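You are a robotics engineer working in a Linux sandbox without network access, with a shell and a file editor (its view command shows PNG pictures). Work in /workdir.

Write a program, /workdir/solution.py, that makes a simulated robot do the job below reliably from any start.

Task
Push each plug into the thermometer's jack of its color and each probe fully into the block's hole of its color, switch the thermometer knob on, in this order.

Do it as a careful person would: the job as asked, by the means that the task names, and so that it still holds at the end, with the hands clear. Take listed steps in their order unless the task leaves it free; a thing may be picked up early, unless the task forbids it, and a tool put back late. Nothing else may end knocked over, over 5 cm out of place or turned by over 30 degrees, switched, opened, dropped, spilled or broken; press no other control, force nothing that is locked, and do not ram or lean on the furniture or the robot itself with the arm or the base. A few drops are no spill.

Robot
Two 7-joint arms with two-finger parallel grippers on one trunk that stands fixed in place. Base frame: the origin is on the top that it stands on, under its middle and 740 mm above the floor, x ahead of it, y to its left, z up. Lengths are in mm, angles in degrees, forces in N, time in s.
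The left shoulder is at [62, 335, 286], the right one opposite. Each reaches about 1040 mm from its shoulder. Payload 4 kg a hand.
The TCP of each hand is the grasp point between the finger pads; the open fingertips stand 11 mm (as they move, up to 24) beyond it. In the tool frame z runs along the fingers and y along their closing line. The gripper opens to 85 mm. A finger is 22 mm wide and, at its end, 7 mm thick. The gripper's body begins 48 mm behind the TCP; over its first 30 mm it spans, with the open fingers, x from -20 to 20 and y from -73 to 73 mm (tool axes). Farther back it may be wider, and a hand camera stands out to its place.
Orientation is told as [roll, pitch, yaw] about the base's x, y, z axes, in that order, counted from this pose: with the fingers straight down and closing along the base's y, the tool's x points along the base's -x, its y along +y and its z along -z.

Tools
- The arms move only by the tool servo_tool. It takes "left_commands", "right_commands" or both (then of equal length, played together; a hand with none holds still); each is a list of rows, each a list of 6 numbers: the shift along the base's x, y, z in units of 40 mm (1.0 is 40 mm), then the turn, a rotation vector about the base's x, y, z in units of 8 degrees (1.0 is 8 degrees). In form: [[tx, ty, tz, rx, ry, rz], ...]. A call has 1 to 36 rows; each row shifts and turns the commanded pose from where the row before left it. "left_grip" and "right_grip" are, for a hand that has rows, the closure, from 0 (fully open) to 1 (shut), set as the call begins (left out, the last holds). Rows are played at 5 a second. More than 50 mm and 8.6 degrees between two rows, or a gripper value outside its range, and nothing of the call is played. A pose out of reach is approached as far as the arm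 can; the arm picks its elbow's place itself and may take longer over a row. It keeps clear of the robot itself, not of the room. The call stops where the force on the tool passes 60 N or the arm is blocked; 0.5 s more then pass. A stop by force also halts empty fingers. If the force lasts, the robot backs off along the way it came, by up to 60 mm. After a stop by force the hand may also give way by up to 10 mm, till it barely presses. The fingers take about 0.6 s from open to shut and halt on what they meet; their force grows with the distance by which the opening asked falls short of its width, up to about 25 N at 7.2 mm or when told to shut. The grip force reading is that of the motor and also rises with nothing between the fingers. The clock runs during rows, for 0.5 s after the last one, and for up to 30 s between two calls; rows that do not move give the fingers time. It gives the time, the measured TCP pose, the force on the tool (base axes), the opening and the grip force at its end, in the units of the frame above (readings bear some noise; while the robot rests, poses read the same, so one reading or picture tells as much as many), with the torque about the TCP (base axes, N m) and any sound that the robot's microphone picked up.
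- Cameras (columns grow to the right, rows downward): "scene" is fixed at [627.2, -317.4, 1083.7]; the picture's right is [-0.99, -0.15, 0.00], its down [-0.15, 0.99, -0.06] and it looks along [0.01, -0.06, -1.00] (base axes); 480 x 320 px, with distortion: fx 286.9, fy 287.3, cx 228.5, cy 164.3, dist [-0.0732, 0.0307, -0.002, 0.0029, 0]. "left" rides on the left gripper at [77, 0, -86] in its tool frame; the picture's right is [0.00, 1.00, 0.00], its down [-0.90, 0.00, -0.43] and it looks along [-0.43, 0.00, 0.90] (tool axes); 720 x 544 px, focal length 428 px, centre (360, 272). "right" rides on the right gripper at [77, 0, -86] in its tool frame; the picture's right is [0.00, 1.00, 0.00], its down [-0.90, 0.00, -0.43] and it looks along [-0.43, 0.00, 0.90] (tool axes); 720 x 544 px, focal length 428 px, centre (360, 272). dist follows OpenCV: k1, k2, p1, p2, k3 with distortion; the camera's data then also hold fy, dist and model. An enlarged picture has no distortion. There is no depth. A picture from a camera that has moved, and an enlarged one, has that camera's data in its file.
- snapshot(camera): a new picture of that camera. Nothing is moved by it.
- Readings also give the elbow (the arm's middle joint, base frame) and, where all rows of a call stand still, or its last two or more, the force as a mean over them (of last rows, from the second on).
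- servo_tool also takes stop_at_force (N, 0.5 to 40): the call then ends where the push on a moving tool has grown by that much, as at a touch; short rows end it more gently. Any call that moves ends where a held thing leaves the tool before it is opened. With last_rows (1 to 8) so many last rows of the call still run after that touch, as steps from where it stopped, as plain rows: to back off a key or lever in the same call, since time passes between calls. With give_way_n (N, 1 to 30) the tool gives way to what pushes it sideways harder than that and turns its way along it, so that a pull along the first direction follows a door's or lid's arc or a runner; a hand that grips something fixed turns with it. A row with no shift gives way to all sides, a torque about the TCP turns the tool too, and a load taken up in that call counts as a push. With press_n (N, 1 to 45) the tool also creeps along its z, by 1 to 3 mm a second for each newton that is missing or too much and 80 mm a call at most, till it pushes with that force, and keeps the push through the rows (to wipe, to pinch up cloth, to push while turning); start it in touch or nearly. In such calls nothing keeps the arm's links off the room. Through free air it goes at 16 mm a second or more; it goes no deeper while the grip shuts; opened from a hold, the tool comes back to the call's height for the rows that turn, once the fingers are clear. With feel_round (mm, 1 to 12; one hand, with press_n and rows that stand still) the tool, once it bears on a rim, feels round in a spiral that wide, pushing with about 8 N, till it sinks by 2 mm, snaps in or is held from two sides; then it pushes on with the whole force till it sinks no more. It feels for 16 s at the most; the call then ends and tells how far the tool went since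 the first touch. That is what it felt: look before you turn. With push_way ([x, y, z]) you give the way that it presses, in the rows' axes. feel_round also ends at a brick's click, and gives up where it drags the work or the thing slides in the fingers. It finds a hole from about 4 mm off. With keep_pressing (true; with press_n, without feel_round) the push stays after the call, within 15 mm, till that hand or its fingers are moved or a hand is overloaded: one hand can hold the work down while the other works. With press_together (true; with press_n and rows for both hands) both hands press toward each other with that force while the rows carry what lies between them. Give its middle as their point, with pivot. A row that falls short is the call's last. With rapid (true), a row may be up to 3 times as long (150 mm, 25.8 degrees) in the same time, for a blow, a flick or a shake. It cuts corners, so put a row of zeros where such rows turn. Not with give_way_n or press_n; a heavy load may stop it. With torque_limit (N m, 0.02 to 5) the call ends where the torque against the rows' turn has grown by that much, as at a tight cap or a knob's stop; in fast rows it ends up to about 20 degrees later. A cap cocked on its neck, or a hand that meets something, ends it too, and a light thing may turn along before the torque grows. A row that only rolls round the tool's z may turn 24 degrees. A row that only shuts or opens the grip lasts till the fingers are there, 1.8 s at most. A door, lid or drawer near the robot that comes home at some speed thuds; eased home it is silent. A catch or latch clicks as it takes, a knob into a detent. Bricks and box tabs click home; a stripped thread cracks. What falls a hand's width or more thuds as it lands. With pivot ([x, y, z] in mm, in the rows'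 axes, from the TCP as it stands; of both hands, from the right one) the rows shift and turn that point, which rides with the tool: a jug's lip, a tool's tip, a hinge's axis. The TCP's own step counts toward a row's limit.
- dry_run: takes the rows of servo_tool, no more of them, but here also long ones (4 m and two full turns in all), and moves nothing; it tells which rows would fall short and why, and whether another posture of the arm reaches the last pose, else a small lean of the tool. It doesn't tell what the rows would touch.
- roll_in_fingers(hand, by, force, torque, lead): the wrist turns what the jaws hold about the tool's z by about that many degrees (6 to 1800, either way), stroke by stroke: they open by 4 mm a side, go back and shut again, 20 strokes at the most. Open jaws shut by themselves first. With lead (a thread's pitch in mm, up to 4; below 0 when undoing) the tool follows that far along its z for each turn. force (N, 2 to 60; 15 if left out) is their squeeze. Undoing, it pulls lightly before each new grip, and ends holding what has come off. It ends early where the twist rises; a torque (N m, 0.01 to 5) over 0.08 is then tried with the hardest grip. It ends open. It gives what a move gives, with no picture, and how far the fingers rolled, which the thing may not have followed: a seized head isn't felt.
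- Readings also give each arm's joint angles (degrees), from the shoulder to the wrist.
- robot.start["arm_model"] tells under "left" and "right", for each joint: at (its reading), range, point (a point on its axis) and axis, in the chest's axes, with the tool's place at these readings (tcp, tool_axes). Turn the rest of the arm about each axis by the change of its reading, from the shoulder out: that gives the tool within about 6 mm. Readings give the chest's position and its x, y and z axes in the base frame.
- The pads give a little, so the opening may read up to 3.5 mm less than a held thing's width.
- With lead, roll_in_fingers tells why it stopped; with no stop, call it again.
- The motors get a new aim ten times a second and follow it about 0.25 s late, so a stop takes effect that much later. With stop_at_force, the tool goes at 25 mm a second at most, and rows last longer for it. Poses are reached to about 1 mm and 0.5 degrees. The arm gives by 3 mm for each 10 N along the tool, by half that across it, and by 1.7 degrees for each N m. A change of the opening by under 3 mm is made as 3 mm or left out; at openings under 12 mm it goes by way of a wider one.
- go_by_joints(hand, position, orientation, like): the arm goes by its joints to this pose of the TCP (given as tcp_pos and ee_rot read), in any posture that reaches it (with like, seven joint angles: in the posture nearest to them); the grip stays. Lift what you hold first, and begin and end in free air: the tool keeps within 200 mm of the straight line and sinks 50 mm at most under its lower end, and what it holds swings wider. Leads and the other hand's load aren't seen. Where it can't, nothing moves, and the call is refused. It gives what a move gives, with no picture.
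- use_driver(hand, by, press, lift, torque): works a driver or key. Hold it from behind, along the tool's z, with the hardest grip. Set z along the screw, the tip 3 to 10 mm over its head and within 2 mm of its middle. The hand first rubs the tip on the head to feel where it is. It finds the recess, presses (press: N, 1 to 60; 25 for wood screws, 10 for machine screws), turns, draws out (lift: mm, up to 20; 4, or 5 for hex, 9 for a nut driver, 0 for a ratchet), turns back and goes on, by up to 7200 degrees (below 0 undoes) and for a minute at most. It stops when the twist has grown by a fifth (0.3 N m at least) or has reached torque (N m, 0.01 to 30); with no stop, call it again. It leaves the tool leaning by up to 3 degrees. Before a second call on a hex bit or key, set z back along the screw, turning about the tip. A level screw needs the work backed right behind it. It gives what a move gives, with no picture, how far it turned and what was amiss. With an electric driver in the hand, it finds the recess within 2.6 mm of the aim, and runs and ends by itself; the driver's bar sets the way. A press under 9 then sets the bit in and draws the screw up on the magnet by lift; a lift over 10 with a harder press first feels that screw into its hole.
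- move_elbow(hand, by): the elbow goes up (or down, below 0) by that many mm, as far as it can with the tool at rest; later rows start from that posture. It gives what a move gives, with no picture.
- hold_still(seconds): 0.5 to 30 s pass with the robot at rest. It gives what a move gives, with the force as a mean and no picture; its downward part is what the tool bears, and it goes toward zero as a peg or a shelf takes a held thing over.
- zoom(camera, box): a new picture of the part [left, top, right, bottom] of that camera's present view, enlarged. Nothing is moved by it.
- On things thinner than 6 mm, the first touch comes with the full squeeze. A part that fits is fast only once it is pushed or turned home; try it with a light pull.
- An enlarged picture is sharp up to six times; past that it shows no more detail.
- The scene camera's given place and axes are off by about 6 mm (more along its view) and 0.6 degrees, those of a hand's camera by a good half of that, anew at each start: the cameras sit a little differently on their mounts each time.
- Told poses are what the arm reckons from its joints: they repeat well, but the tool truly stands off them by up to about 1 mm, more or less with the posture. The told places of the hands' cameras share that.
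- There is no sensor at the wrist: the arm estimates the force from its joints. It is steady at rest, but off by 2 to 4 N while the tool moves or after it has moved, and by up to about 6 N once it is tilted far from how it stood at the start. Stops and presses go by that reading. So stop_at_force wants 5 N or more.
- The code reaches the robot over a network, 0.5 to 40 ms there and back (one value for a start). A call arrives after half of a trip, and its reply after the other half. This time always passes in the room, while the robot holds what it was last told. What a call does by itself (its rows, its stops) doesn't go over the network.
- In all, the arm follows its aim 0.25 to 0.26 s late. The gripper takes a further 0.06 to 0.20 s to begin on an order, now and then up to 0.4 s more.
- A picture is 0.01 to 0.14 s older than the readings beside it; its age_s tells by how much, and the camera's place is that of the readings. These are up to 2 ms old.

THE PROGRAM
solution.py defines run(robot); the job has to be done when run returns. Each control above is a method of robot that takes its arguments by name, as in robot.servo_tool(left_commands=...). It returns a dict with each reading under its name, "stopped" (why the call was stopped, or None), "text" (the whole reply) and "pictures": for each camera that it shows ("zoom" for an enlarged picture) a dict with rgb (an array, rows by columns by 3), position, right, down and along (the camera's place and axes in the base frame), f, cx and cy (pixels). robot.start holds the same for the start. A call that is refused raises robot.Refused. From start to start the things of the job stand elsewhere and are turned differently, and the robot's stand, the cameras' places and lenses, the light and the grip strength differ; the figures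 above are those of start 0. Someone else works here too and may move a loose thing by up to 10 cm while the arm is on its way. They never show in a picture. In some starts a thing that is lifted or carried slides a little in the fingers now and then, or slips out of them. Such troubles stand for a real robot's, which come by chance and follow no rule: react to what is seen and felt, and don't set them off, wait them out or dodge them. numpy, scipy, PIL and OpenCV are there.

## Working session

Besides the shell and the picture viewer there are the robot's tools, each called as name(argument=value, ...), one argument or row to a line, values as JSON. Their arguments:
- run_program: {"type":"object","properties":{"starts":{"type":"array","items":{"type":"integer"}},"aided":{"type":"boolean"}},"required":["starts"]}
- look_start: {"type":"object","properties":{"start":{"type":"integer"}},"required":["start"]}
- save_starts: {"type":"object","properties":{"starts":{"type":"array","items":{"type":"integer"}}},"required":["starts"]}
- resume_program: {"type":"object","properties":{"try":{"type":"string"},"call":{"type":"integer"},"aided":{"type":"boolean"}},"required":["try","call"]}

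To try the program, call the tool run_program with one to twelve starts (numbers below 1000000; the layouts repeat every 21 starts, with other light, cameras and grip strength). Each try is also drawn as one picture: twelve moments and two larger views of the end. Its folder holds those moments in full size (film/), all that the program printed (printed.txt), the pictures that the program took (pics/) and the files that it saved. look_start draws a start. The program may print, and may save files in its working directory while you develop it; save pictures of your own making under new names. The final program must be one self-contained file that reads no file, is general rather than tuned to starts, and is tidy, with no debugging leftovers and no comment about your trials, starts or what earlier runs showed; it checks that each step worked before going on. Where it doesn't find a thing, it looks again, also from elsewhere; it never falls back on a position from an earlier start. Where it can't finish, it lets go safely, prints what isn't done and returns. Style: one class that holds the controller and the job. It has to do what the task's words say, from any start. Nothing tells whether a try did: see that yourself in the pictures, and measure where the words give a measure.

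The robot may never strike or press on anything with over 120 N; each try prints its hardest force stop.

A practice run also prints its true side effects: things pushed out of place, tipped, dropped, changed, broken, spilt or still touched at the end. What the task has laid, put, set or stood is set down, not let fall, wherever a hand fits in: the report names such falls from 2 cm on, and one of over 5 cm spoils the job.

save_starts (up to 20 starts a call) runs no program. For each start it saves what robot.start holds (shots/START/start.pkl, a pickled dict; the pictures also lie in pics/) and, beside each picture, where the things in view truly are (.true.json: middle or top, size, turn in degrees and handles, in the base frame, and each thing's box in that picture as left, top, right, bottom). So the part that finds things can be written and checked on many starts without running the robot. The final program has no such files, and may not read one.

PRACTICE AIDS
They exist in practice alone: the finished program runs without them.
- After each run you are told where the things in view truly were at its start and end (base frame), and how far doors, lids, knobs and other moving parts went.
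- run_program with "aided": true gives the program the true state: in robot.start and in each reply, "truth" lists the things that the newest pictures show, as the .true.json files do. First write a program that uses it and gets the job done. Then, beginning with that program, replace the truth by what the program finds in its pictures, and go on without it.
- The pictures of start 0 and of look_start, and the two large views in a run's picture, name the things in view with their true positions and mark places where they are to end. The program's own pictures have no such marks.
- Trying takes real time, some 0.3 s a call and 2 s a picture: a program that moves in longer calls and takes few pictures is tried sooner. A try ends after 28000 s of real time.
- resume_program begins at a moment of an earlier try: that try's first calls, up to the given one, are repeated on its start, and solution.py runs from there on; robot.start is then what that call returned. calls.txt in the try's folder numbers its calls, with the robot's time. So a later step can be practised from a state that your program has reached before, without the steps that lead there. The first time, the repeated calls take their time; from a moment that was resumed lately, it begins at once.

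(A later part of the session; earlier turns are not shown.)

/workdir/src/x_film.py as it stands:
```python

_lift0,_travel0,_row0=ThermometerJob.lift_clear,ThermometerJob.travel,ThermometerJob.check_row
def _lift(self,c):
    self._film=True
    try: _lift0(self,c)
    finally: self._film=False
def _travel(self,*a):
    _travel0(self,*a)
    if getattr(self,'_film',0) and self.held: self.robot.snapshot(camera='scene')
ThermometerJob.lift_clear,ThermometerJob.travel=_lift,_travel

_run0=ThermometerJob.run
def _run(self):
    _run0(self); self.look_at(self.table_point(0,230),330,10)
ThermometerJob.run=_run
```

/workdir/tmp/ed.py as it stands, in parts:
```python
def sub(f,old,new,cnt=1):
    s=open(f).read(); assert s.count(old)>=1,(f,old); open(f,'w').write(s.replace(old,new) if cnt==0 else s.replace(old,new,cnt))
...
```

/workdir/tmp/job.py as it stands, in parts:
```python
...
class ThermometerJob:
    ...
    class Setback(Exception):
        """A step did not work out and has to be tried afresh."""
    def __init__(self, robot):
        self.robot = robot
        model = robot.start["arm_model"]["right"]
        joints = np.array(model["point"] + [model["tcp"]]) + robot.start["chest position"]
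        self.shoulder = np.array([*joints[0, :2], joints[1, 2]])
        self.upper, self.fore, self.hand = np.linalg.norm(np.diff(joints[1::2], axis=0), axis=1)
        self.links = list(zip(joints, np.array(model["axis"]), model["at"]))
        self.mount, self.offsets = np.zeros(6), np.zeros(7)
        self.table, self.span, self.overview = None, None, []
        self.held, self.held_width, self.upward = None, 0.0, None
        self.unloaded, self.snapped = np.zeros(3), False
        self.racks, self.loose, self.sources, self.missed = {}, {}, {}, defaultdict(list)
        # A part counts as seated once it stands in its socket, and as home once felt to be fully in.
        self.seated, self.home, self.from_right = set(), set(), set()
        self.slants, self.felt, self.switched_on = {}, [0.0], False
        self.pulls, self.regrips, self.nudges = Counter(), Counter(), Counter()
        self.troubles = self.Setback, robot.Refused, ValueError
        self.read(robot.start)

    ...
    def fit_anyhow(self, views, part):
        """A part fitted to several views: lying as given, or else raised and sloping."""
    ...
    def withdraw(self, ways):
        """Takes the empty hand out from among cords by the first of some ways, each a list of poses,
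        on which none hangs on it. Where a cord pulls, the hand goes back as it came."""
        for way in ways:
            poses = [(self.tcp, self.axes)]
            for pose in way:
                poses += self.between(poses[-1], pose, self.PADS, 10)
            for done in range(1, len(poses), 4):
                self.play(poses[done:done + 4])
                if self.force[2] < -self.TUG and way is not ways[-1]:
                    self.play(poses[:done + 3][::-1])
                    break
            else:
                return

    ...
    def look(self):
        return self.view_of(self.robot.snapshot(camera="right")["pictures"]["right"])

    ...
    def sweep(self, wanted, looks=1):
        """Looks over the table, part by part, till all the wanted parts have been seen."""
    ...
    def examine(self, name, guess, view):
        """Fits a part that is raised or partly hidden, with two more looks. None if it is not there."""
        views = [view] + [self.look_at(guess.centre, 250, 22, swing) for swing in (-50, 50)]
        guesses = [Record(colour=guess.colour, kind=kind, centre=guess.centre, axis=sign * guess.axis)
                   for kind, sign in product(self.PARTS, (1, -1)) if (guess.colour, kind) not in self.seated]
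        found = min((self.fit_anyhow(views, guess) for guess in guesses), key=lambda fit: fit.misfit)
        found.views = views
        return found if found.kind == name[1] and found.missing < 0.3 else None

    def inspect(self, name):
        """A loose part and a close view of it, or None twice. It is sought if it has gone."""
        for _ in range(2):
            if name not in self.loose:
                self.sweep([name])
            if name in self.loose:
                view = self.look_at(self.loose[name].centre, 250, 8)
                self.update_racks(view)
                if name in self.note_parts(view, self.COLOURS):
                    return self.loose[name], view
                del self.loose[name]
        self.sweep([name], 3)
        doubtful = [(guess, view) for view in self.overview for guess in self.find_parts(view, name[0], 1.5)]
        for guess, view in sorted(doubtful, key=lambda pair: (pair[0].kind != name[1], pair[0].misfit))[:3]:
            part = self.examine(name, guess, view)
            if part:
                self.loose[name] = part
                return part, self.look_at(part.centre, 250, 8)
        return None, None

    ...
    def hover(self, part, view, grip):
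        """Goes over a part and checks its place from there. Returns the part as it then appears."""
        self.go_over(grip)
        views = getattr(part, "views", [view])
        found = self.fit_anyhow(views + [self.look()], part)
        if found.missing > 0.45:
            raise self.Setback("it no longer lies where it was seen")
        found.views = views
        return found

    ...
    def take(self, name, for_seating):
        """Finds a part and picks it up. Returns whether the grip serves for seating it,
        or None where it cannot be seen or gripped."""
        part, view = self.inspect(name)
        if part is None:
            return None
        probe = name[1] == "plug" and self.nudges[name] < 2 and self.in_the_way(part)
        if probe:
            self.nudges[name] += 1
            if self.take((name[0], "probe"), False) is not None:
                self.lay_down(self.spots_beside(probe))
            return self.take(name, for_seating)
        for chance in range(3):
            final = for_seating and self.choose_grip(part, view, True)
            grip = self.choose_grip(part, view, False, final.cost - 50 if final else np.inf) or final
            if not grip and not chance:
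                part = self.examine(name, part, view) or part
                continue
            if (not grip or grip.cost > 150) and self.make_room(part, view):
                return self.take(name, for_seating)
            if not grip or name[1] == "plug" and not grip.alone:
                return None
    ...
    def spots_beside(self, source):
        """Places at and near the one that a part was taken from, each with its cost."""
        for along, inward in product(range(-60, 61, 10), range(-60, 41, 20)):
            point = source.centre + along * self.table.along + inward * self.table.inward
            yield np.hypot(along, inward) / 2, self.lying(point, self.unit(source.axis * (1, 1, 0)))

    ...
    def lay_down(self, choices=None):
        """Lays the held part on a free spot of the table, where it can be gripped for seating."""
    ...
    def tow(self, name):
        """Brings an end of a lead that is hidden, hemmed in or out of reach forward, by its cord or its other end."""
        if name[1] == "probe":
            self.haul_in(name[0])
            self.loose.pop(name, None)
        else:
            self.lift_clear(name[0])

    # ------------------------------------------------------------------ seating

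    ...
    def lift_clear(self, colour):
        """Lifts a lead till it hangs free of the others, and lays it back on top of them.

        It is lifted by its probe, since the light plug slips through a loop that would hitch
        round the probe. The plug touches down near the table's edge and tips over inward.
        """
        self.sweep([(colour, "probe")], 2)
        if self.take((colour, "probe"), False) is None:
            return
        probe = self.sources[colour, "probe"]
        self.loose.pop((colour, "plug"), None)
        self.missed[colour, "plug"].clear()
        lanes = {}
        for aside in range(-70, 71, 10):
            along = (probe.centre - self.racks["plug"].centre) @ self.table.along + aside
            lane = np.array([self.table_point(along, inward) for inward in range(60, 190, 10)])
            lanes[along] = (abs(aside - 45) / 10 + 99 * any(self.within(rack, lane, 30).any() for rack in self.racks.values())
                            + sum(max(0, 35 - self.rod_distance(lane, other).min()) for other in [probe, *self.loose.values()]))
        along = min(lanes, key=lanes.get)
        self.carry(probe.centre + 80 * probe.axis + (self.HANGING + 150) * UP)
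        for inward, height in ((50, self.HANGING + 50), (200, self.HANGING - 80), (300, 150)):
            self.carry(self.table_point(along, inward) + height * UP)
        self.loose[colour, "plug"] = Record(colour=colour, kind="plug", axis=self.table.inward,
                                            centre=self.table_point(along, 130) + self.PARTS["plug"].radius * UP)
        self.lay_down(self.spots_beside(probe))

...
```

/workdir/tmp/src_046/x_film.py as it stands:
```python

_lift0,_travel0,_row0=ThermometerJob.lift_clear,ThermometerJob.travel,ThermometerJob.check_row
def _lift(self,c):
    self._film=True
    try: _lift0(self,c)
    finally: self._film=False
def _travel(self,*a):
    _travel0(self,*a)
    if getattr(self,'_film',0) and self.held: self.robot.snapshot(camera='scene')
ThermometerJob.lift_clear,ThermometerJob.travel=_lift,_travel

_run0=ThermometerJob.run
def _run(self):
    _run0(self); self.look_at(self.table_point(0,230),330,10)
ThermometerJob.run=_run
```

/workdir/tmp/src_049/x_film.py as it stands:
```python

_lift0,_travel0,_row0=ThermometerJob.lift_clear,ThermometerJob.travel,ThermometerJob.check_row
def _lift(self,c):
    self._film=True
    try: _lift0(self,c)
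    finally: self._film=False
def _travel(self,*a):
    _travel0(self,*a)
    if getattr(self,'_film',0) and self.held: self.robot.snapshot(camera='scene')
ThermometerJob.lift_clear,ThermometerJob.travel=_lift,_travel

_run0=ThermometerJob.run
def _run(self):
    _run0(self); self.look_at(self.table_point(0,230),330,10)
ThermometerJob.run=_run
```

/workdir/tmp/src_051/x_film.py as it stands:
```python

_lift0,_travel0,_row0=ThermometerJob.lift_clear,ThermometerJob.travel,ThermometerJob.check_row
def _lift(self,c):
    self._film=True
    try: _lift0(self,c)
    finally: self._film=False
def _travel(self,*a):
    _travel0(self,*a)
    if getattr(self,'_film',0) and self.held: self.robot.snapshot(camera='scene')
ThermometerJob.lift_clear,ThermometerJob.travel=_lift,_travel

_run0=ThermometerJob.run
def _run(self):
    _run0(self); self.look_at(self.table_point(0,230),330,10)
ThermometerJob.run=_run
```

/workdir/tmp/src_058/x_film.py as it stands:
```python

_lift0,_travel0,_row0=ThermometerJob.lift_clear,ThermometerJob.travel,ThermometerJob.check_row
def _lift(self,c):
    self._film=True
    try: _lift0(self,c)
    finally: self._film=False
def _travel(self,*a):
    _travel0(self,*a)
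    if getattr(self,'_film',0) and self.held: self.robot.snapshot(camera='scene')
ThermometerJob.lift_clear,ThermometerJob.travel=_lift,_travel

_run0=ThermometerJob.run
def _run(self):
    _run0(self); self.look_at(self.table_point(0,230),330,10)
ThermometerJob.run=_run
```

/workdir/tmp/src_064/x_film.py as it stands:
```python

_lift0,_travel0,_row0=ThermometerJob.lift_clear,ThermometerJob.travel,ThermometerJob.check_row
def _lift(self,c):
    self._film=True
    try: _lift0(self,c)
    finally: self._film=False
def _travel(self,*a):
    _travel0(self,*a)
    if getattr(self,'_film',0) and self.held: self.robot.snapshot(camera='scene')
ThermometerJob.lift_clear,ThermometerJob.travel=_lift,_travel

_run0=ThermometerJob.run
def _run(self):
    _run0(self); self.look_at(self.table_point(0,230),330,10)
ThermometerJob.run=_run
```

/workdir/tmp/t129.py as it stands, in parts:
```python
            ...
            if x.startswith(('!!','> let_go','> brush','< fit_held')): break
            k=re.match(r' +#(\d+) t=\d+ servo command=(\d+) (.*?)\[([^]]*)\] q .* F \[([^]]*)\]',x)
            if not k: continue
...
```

resume_program(
  try="055_start224",
  call=585,
  aided=true,
)

```text
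start 224: the program ran to its end; ended at 1015 s after 14 calls; force stops 0; side effects: none; picture: runs/056_start224/film.png
truly, at the start (base frame, mm): red lead middle [937.0, -425.0, 2.0]; red plug middle [874.0, -534.0, 6.0], turned -41.0 degrees; red probe middle [819.0, -531.0, 7.0], turned -41.0 degrees; yellow lead middle [816.0, -499.0, 2.0]; yellow plug middle [734.0, -599.0, 6.0], turned -69.0 degrees; yellow probe middle [686.0, -571.0, 7.0], turned -69.0 degrees; green lead middle [556.0, -89.0, 2.0]; green plug middle [482.0, -192.0, 6.0], turned -46.0 degrees; green probe middle [427.0, -184.0, 7.0], turned -46.0 degrees; blue lead middle [932.0, -526.0, 2.0]; blue plug middle [858.0, -628.0, 6.0], turned -46.0 degrees; blue probe middle [803.0, -621.0, 7.0], turned -46.0 degrees; purple lead middle [634.0, -128.0, 2.0]; purple plug middle [567.0, -236.0, 6.0], turned -45.0 degrees; purple probe middle [513.0, -230.0, 7.0], turned -45.0 degrees; thermometer knob middle [651.0, -460.0, 43.0], turned to 0.0 degrees (shut 0.0, open 90.0)
truly, at the end (base frame, mm): red lead middle [673.0, -421.0, 63.0]; red plug middle [620.0, -355.0, 46.0], turned -84.0 degrees; red probe middle [731.0, -495.0, 7.0], turned -177.0 degrees; yellow lead middle [607.0, -426.0, 54.0]; yellow plug middle [633.0, -394.0, 46.0], turned -82.0 degrees; yellow probe middle [455.0, -298.0, 7.0], turned 52.0 degrees; green lead middle [675.0, -334.0, 72.0]; green plug middle [647.0, -434.0, 46.0], turned -66.0 degrees; green probe middle [714.0, -303.0, 70.0], turned -104.0 degrees; blue lead middle [638.0, -394.0, 129.0]; blue probe middle [741.0, -336.0, 70.0], turned 163.0 degrees; purple lead middle [702.0, -417.0, 87.0]; purple plug middle [674.0,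 -513.0, 46.0], turned -78.0 degrees; purple probe middle [767.0, -369.0, 70.0], turned -122.0 degrees; thermometer knob middle [623.0, -525.0, 43.0], turned to 0.0 degrees (shut 0.0, open 90.0); probe block middle [714.0, -303.0, 40.0], turned -51.0 degrees
truly, parts that move: thermometer knob turns from 0 (shut) to 90 (open) degrees: 0 at the start, 0 to 0 on the way, 0 at the end
real 21 s
```

resume_program(
  try="055_start237",
  call=563,
  aided=true,
)

```text
start 237: the program ran to its end; ended at 968 s after 8 calls; force stops 0; side effects: none; picture: runs/057_start237/film.png
truly, at the start (base frame, mm): red lead middle [888.0, -435.0, 2.0]; red plug middle [831.0, -548.0, 6.0], turned -36.0 degrees; red probe middle [776.0, -549.0, 7.0], turned -36.0 degrees; yellow lead middle [835.0, -404.0, 2.0]; yellow plug middle [763.0, -508.0, 6.0], turned -44.0 degrees; yellow probe middle [708.0, -503.0, 7.0], turned -44.0 degrees; green lead middle [524.0, -55.0, 2.0]; green plug middle [493.0, -177.0, 6.0], turned -24.0 degrees; green probe middle [440.0, -191.0, 7.0], turned -24.0 degrees; blue lead middle [1023.0, -480.0, 4.0]; blue plug middle [966.0, -588.0, 6.0], turned -64.0 degrees; blue probe middle [916.0, -565.0, 7.0], turned -64.0 degrees; purple lead middle [583.0, -184.0, 2.0]; purple plug middle [509.0, -289.0, 6.0], turned -51.0 degrees; purple probe middle [456.0, -278.0, 7.0], turned -51.0 degrees; thermometer knob middle [659.0, -458.0, 43.0], turned to 0.0 degrees (shut 0.0, open 90.0)
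truly, at the end (base frame, mm): red lead middle [533.0, -267.0, 40.0]; red plug middle [581.0, -307.0, 46.0], turned -60.0 degrees; red probe middle [425.0, -271.0, 7.0], turned 47.0 degrees; yellow lead middle [606.0, -427.0, 49.0]; yellow plug middle [611.0, -337.0, 46.0], turned -77.0 degrees; yellow probe middle [456.0, -372.0, 7.0], turned -132.0 degrees; green lead middle [735.0, -303.0, 90.0]; green plug middle [640.0, -367.0, 46.0], turned -43.0 degrees; green probe middle [688.0, -292.0, 70.0], turned -125.0 degrees; blue lead middle [705.0, -504.0, 36.0]; blue plug middle [670.0, -397.0, 46.0], turned -75.0 degrees; blue probe middle [759.0, -644.0, 7.0], turned -5.0 degrees; purple lead middle [695.0, -346.0, 90.0]; purple plug middle [699.0, -427.0, 46.0], turned 175.0 degrees; purple probe middle [752.0, -346.0, 70.0], turned -10.0 degrees; thermometer knob middle [658.0, -459.0, 43.0], turned to -0.0 degrees (shut 0.0, open 90.0)
truly, parts that move: thermometer knob turns from 0 (shut) to 90 (open) degrees: 0 at the start, 0 to 0 on the way, -0 at the end
[1.35, 1.53, 1.71, 1.88, 2.04, 2.19, 2.34, 2.47, 2.59, 2.7, 2.79, 2.86, 2.92, 2.97, 2.99, 3.0]
real 5 s
```

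```bash
cd /workdir; ls -d runs/05[6-9]*; for r in runs/05[67]*; do echo $r; cut -c1-170 $r/log.txt | sed 's/servo command=//; s/q \[[^]]*\]//' | head -50; done
```

```text
runs/056_start224
runs/057_start237
runs/056_start224
    #1 t=998 1 [765.9 227.5 150.6]  F [-1.2  1.5 -0.3] w 27.2 
    #2 t=1000 4 [766.3 226.3 162.6]  F [-1.3  0.3 -1. ] w 27.2 
    #3 t=1001 4 [767.1 216.7 182.1]  F [-0.2  1.8 -7.6] w 27.2 
    #4 t=1003 8 [766.4 226.3 152.7]  F [-2.4  1.   0.2] w 27.2 
    #5 t=1005 4 [804.4 230.  150.8]  F [-1.   1.3 -0.2] w 27.2 
    #6 t=1006 4 [826.3 231.1 157.4]  F [-1.   0.   1.6] w 27.2 
    #7 t=1008 4 [826.7 230.8 166.7]  F [-0.1 -1.5 -0.9] w 27.2 
    #8 t=1009 4 [826.1 208.8 201.4]  F [-1.1  0.6  1.8] w 27.2 
    #9 t=1010 4 [829.6 186.2 233.2]  F [-1.  -0.4  0.3] w 27.2 
    #10 t=1012 3 grip=0.0 [829.5 186.3 232.3]  F [-1.4 -0.2 -0.8] w 85.2 
    #11 snapshot right
    #12 t=1013 3 grip=0.0 [829.5 186.3 232.3]  F [-1.4 -0.1 -0.9] w 85.2 
    #13 t=1015 8 [677.3 244.2 216.7]  F [-0.9 -0.6  2.1] w 85.2 
    #14 snapshot right
runs/057_start237
    #1 t=960 1 [693.2 280.7 121.8]  F [ 1.1 -0.5  0.3] w 30.4 
    #2 t=962 4 [694.  279.5 153.2]  F [ 0.1 -1.3  0. ] w 30.4 
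    #3 t=963 4 [693.  279.7 193.6]  F [ 0.1 -0.2  0.3] w 30.4 
    #4 t=964 1 [694.  279.7 201.6]  F [ 0.8 -2.   0.3] w 30.4 
    #5 snapshot right
    #6 t=965 3 grip=0.0 [694.  279.9 202.7]  F [ 0.8 -1.6  0.2] w 85.1 
    #7 t=968 9 [735.3 231.6 216.2]  F [ 0.7 -1.3  0.6] w 85.1 
    #8 snapshot right
```

```bash
cd /workdir; export PYTHONPATH=$PYTHONPATH:tmp; python tmp/t62.py 055_start224 | cut -c1-900; python tmp/raw.py 0.6 3 056_start224:11,14 057_start237:8; ./build.sh x_film.py
```

```text
055_start224 015 pl(4,0,-1°) 015 pr(4,-2,1°) 603 pr(-125,-17,-19°) 616 pr(-193,-5,-5°) 619 pr(-303,-28,24°) 621 pr(-297,-41,16°)
2090 ../solution.py
```

View /workdir/tmp/a.png

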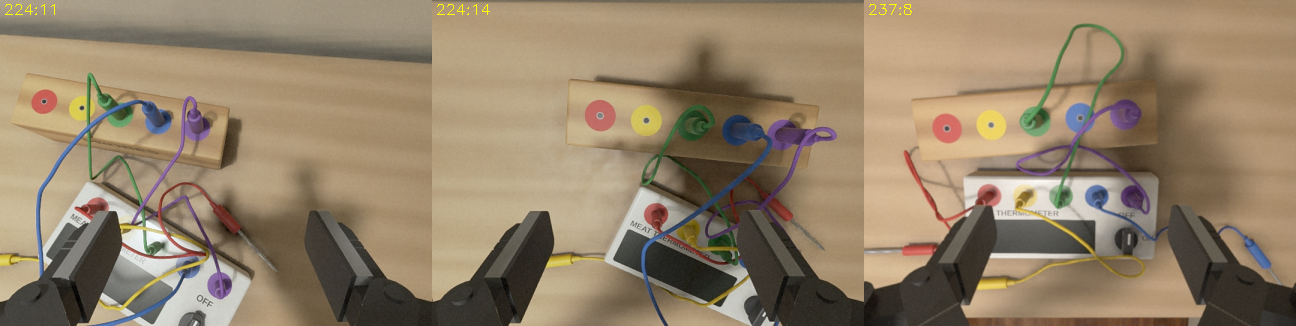

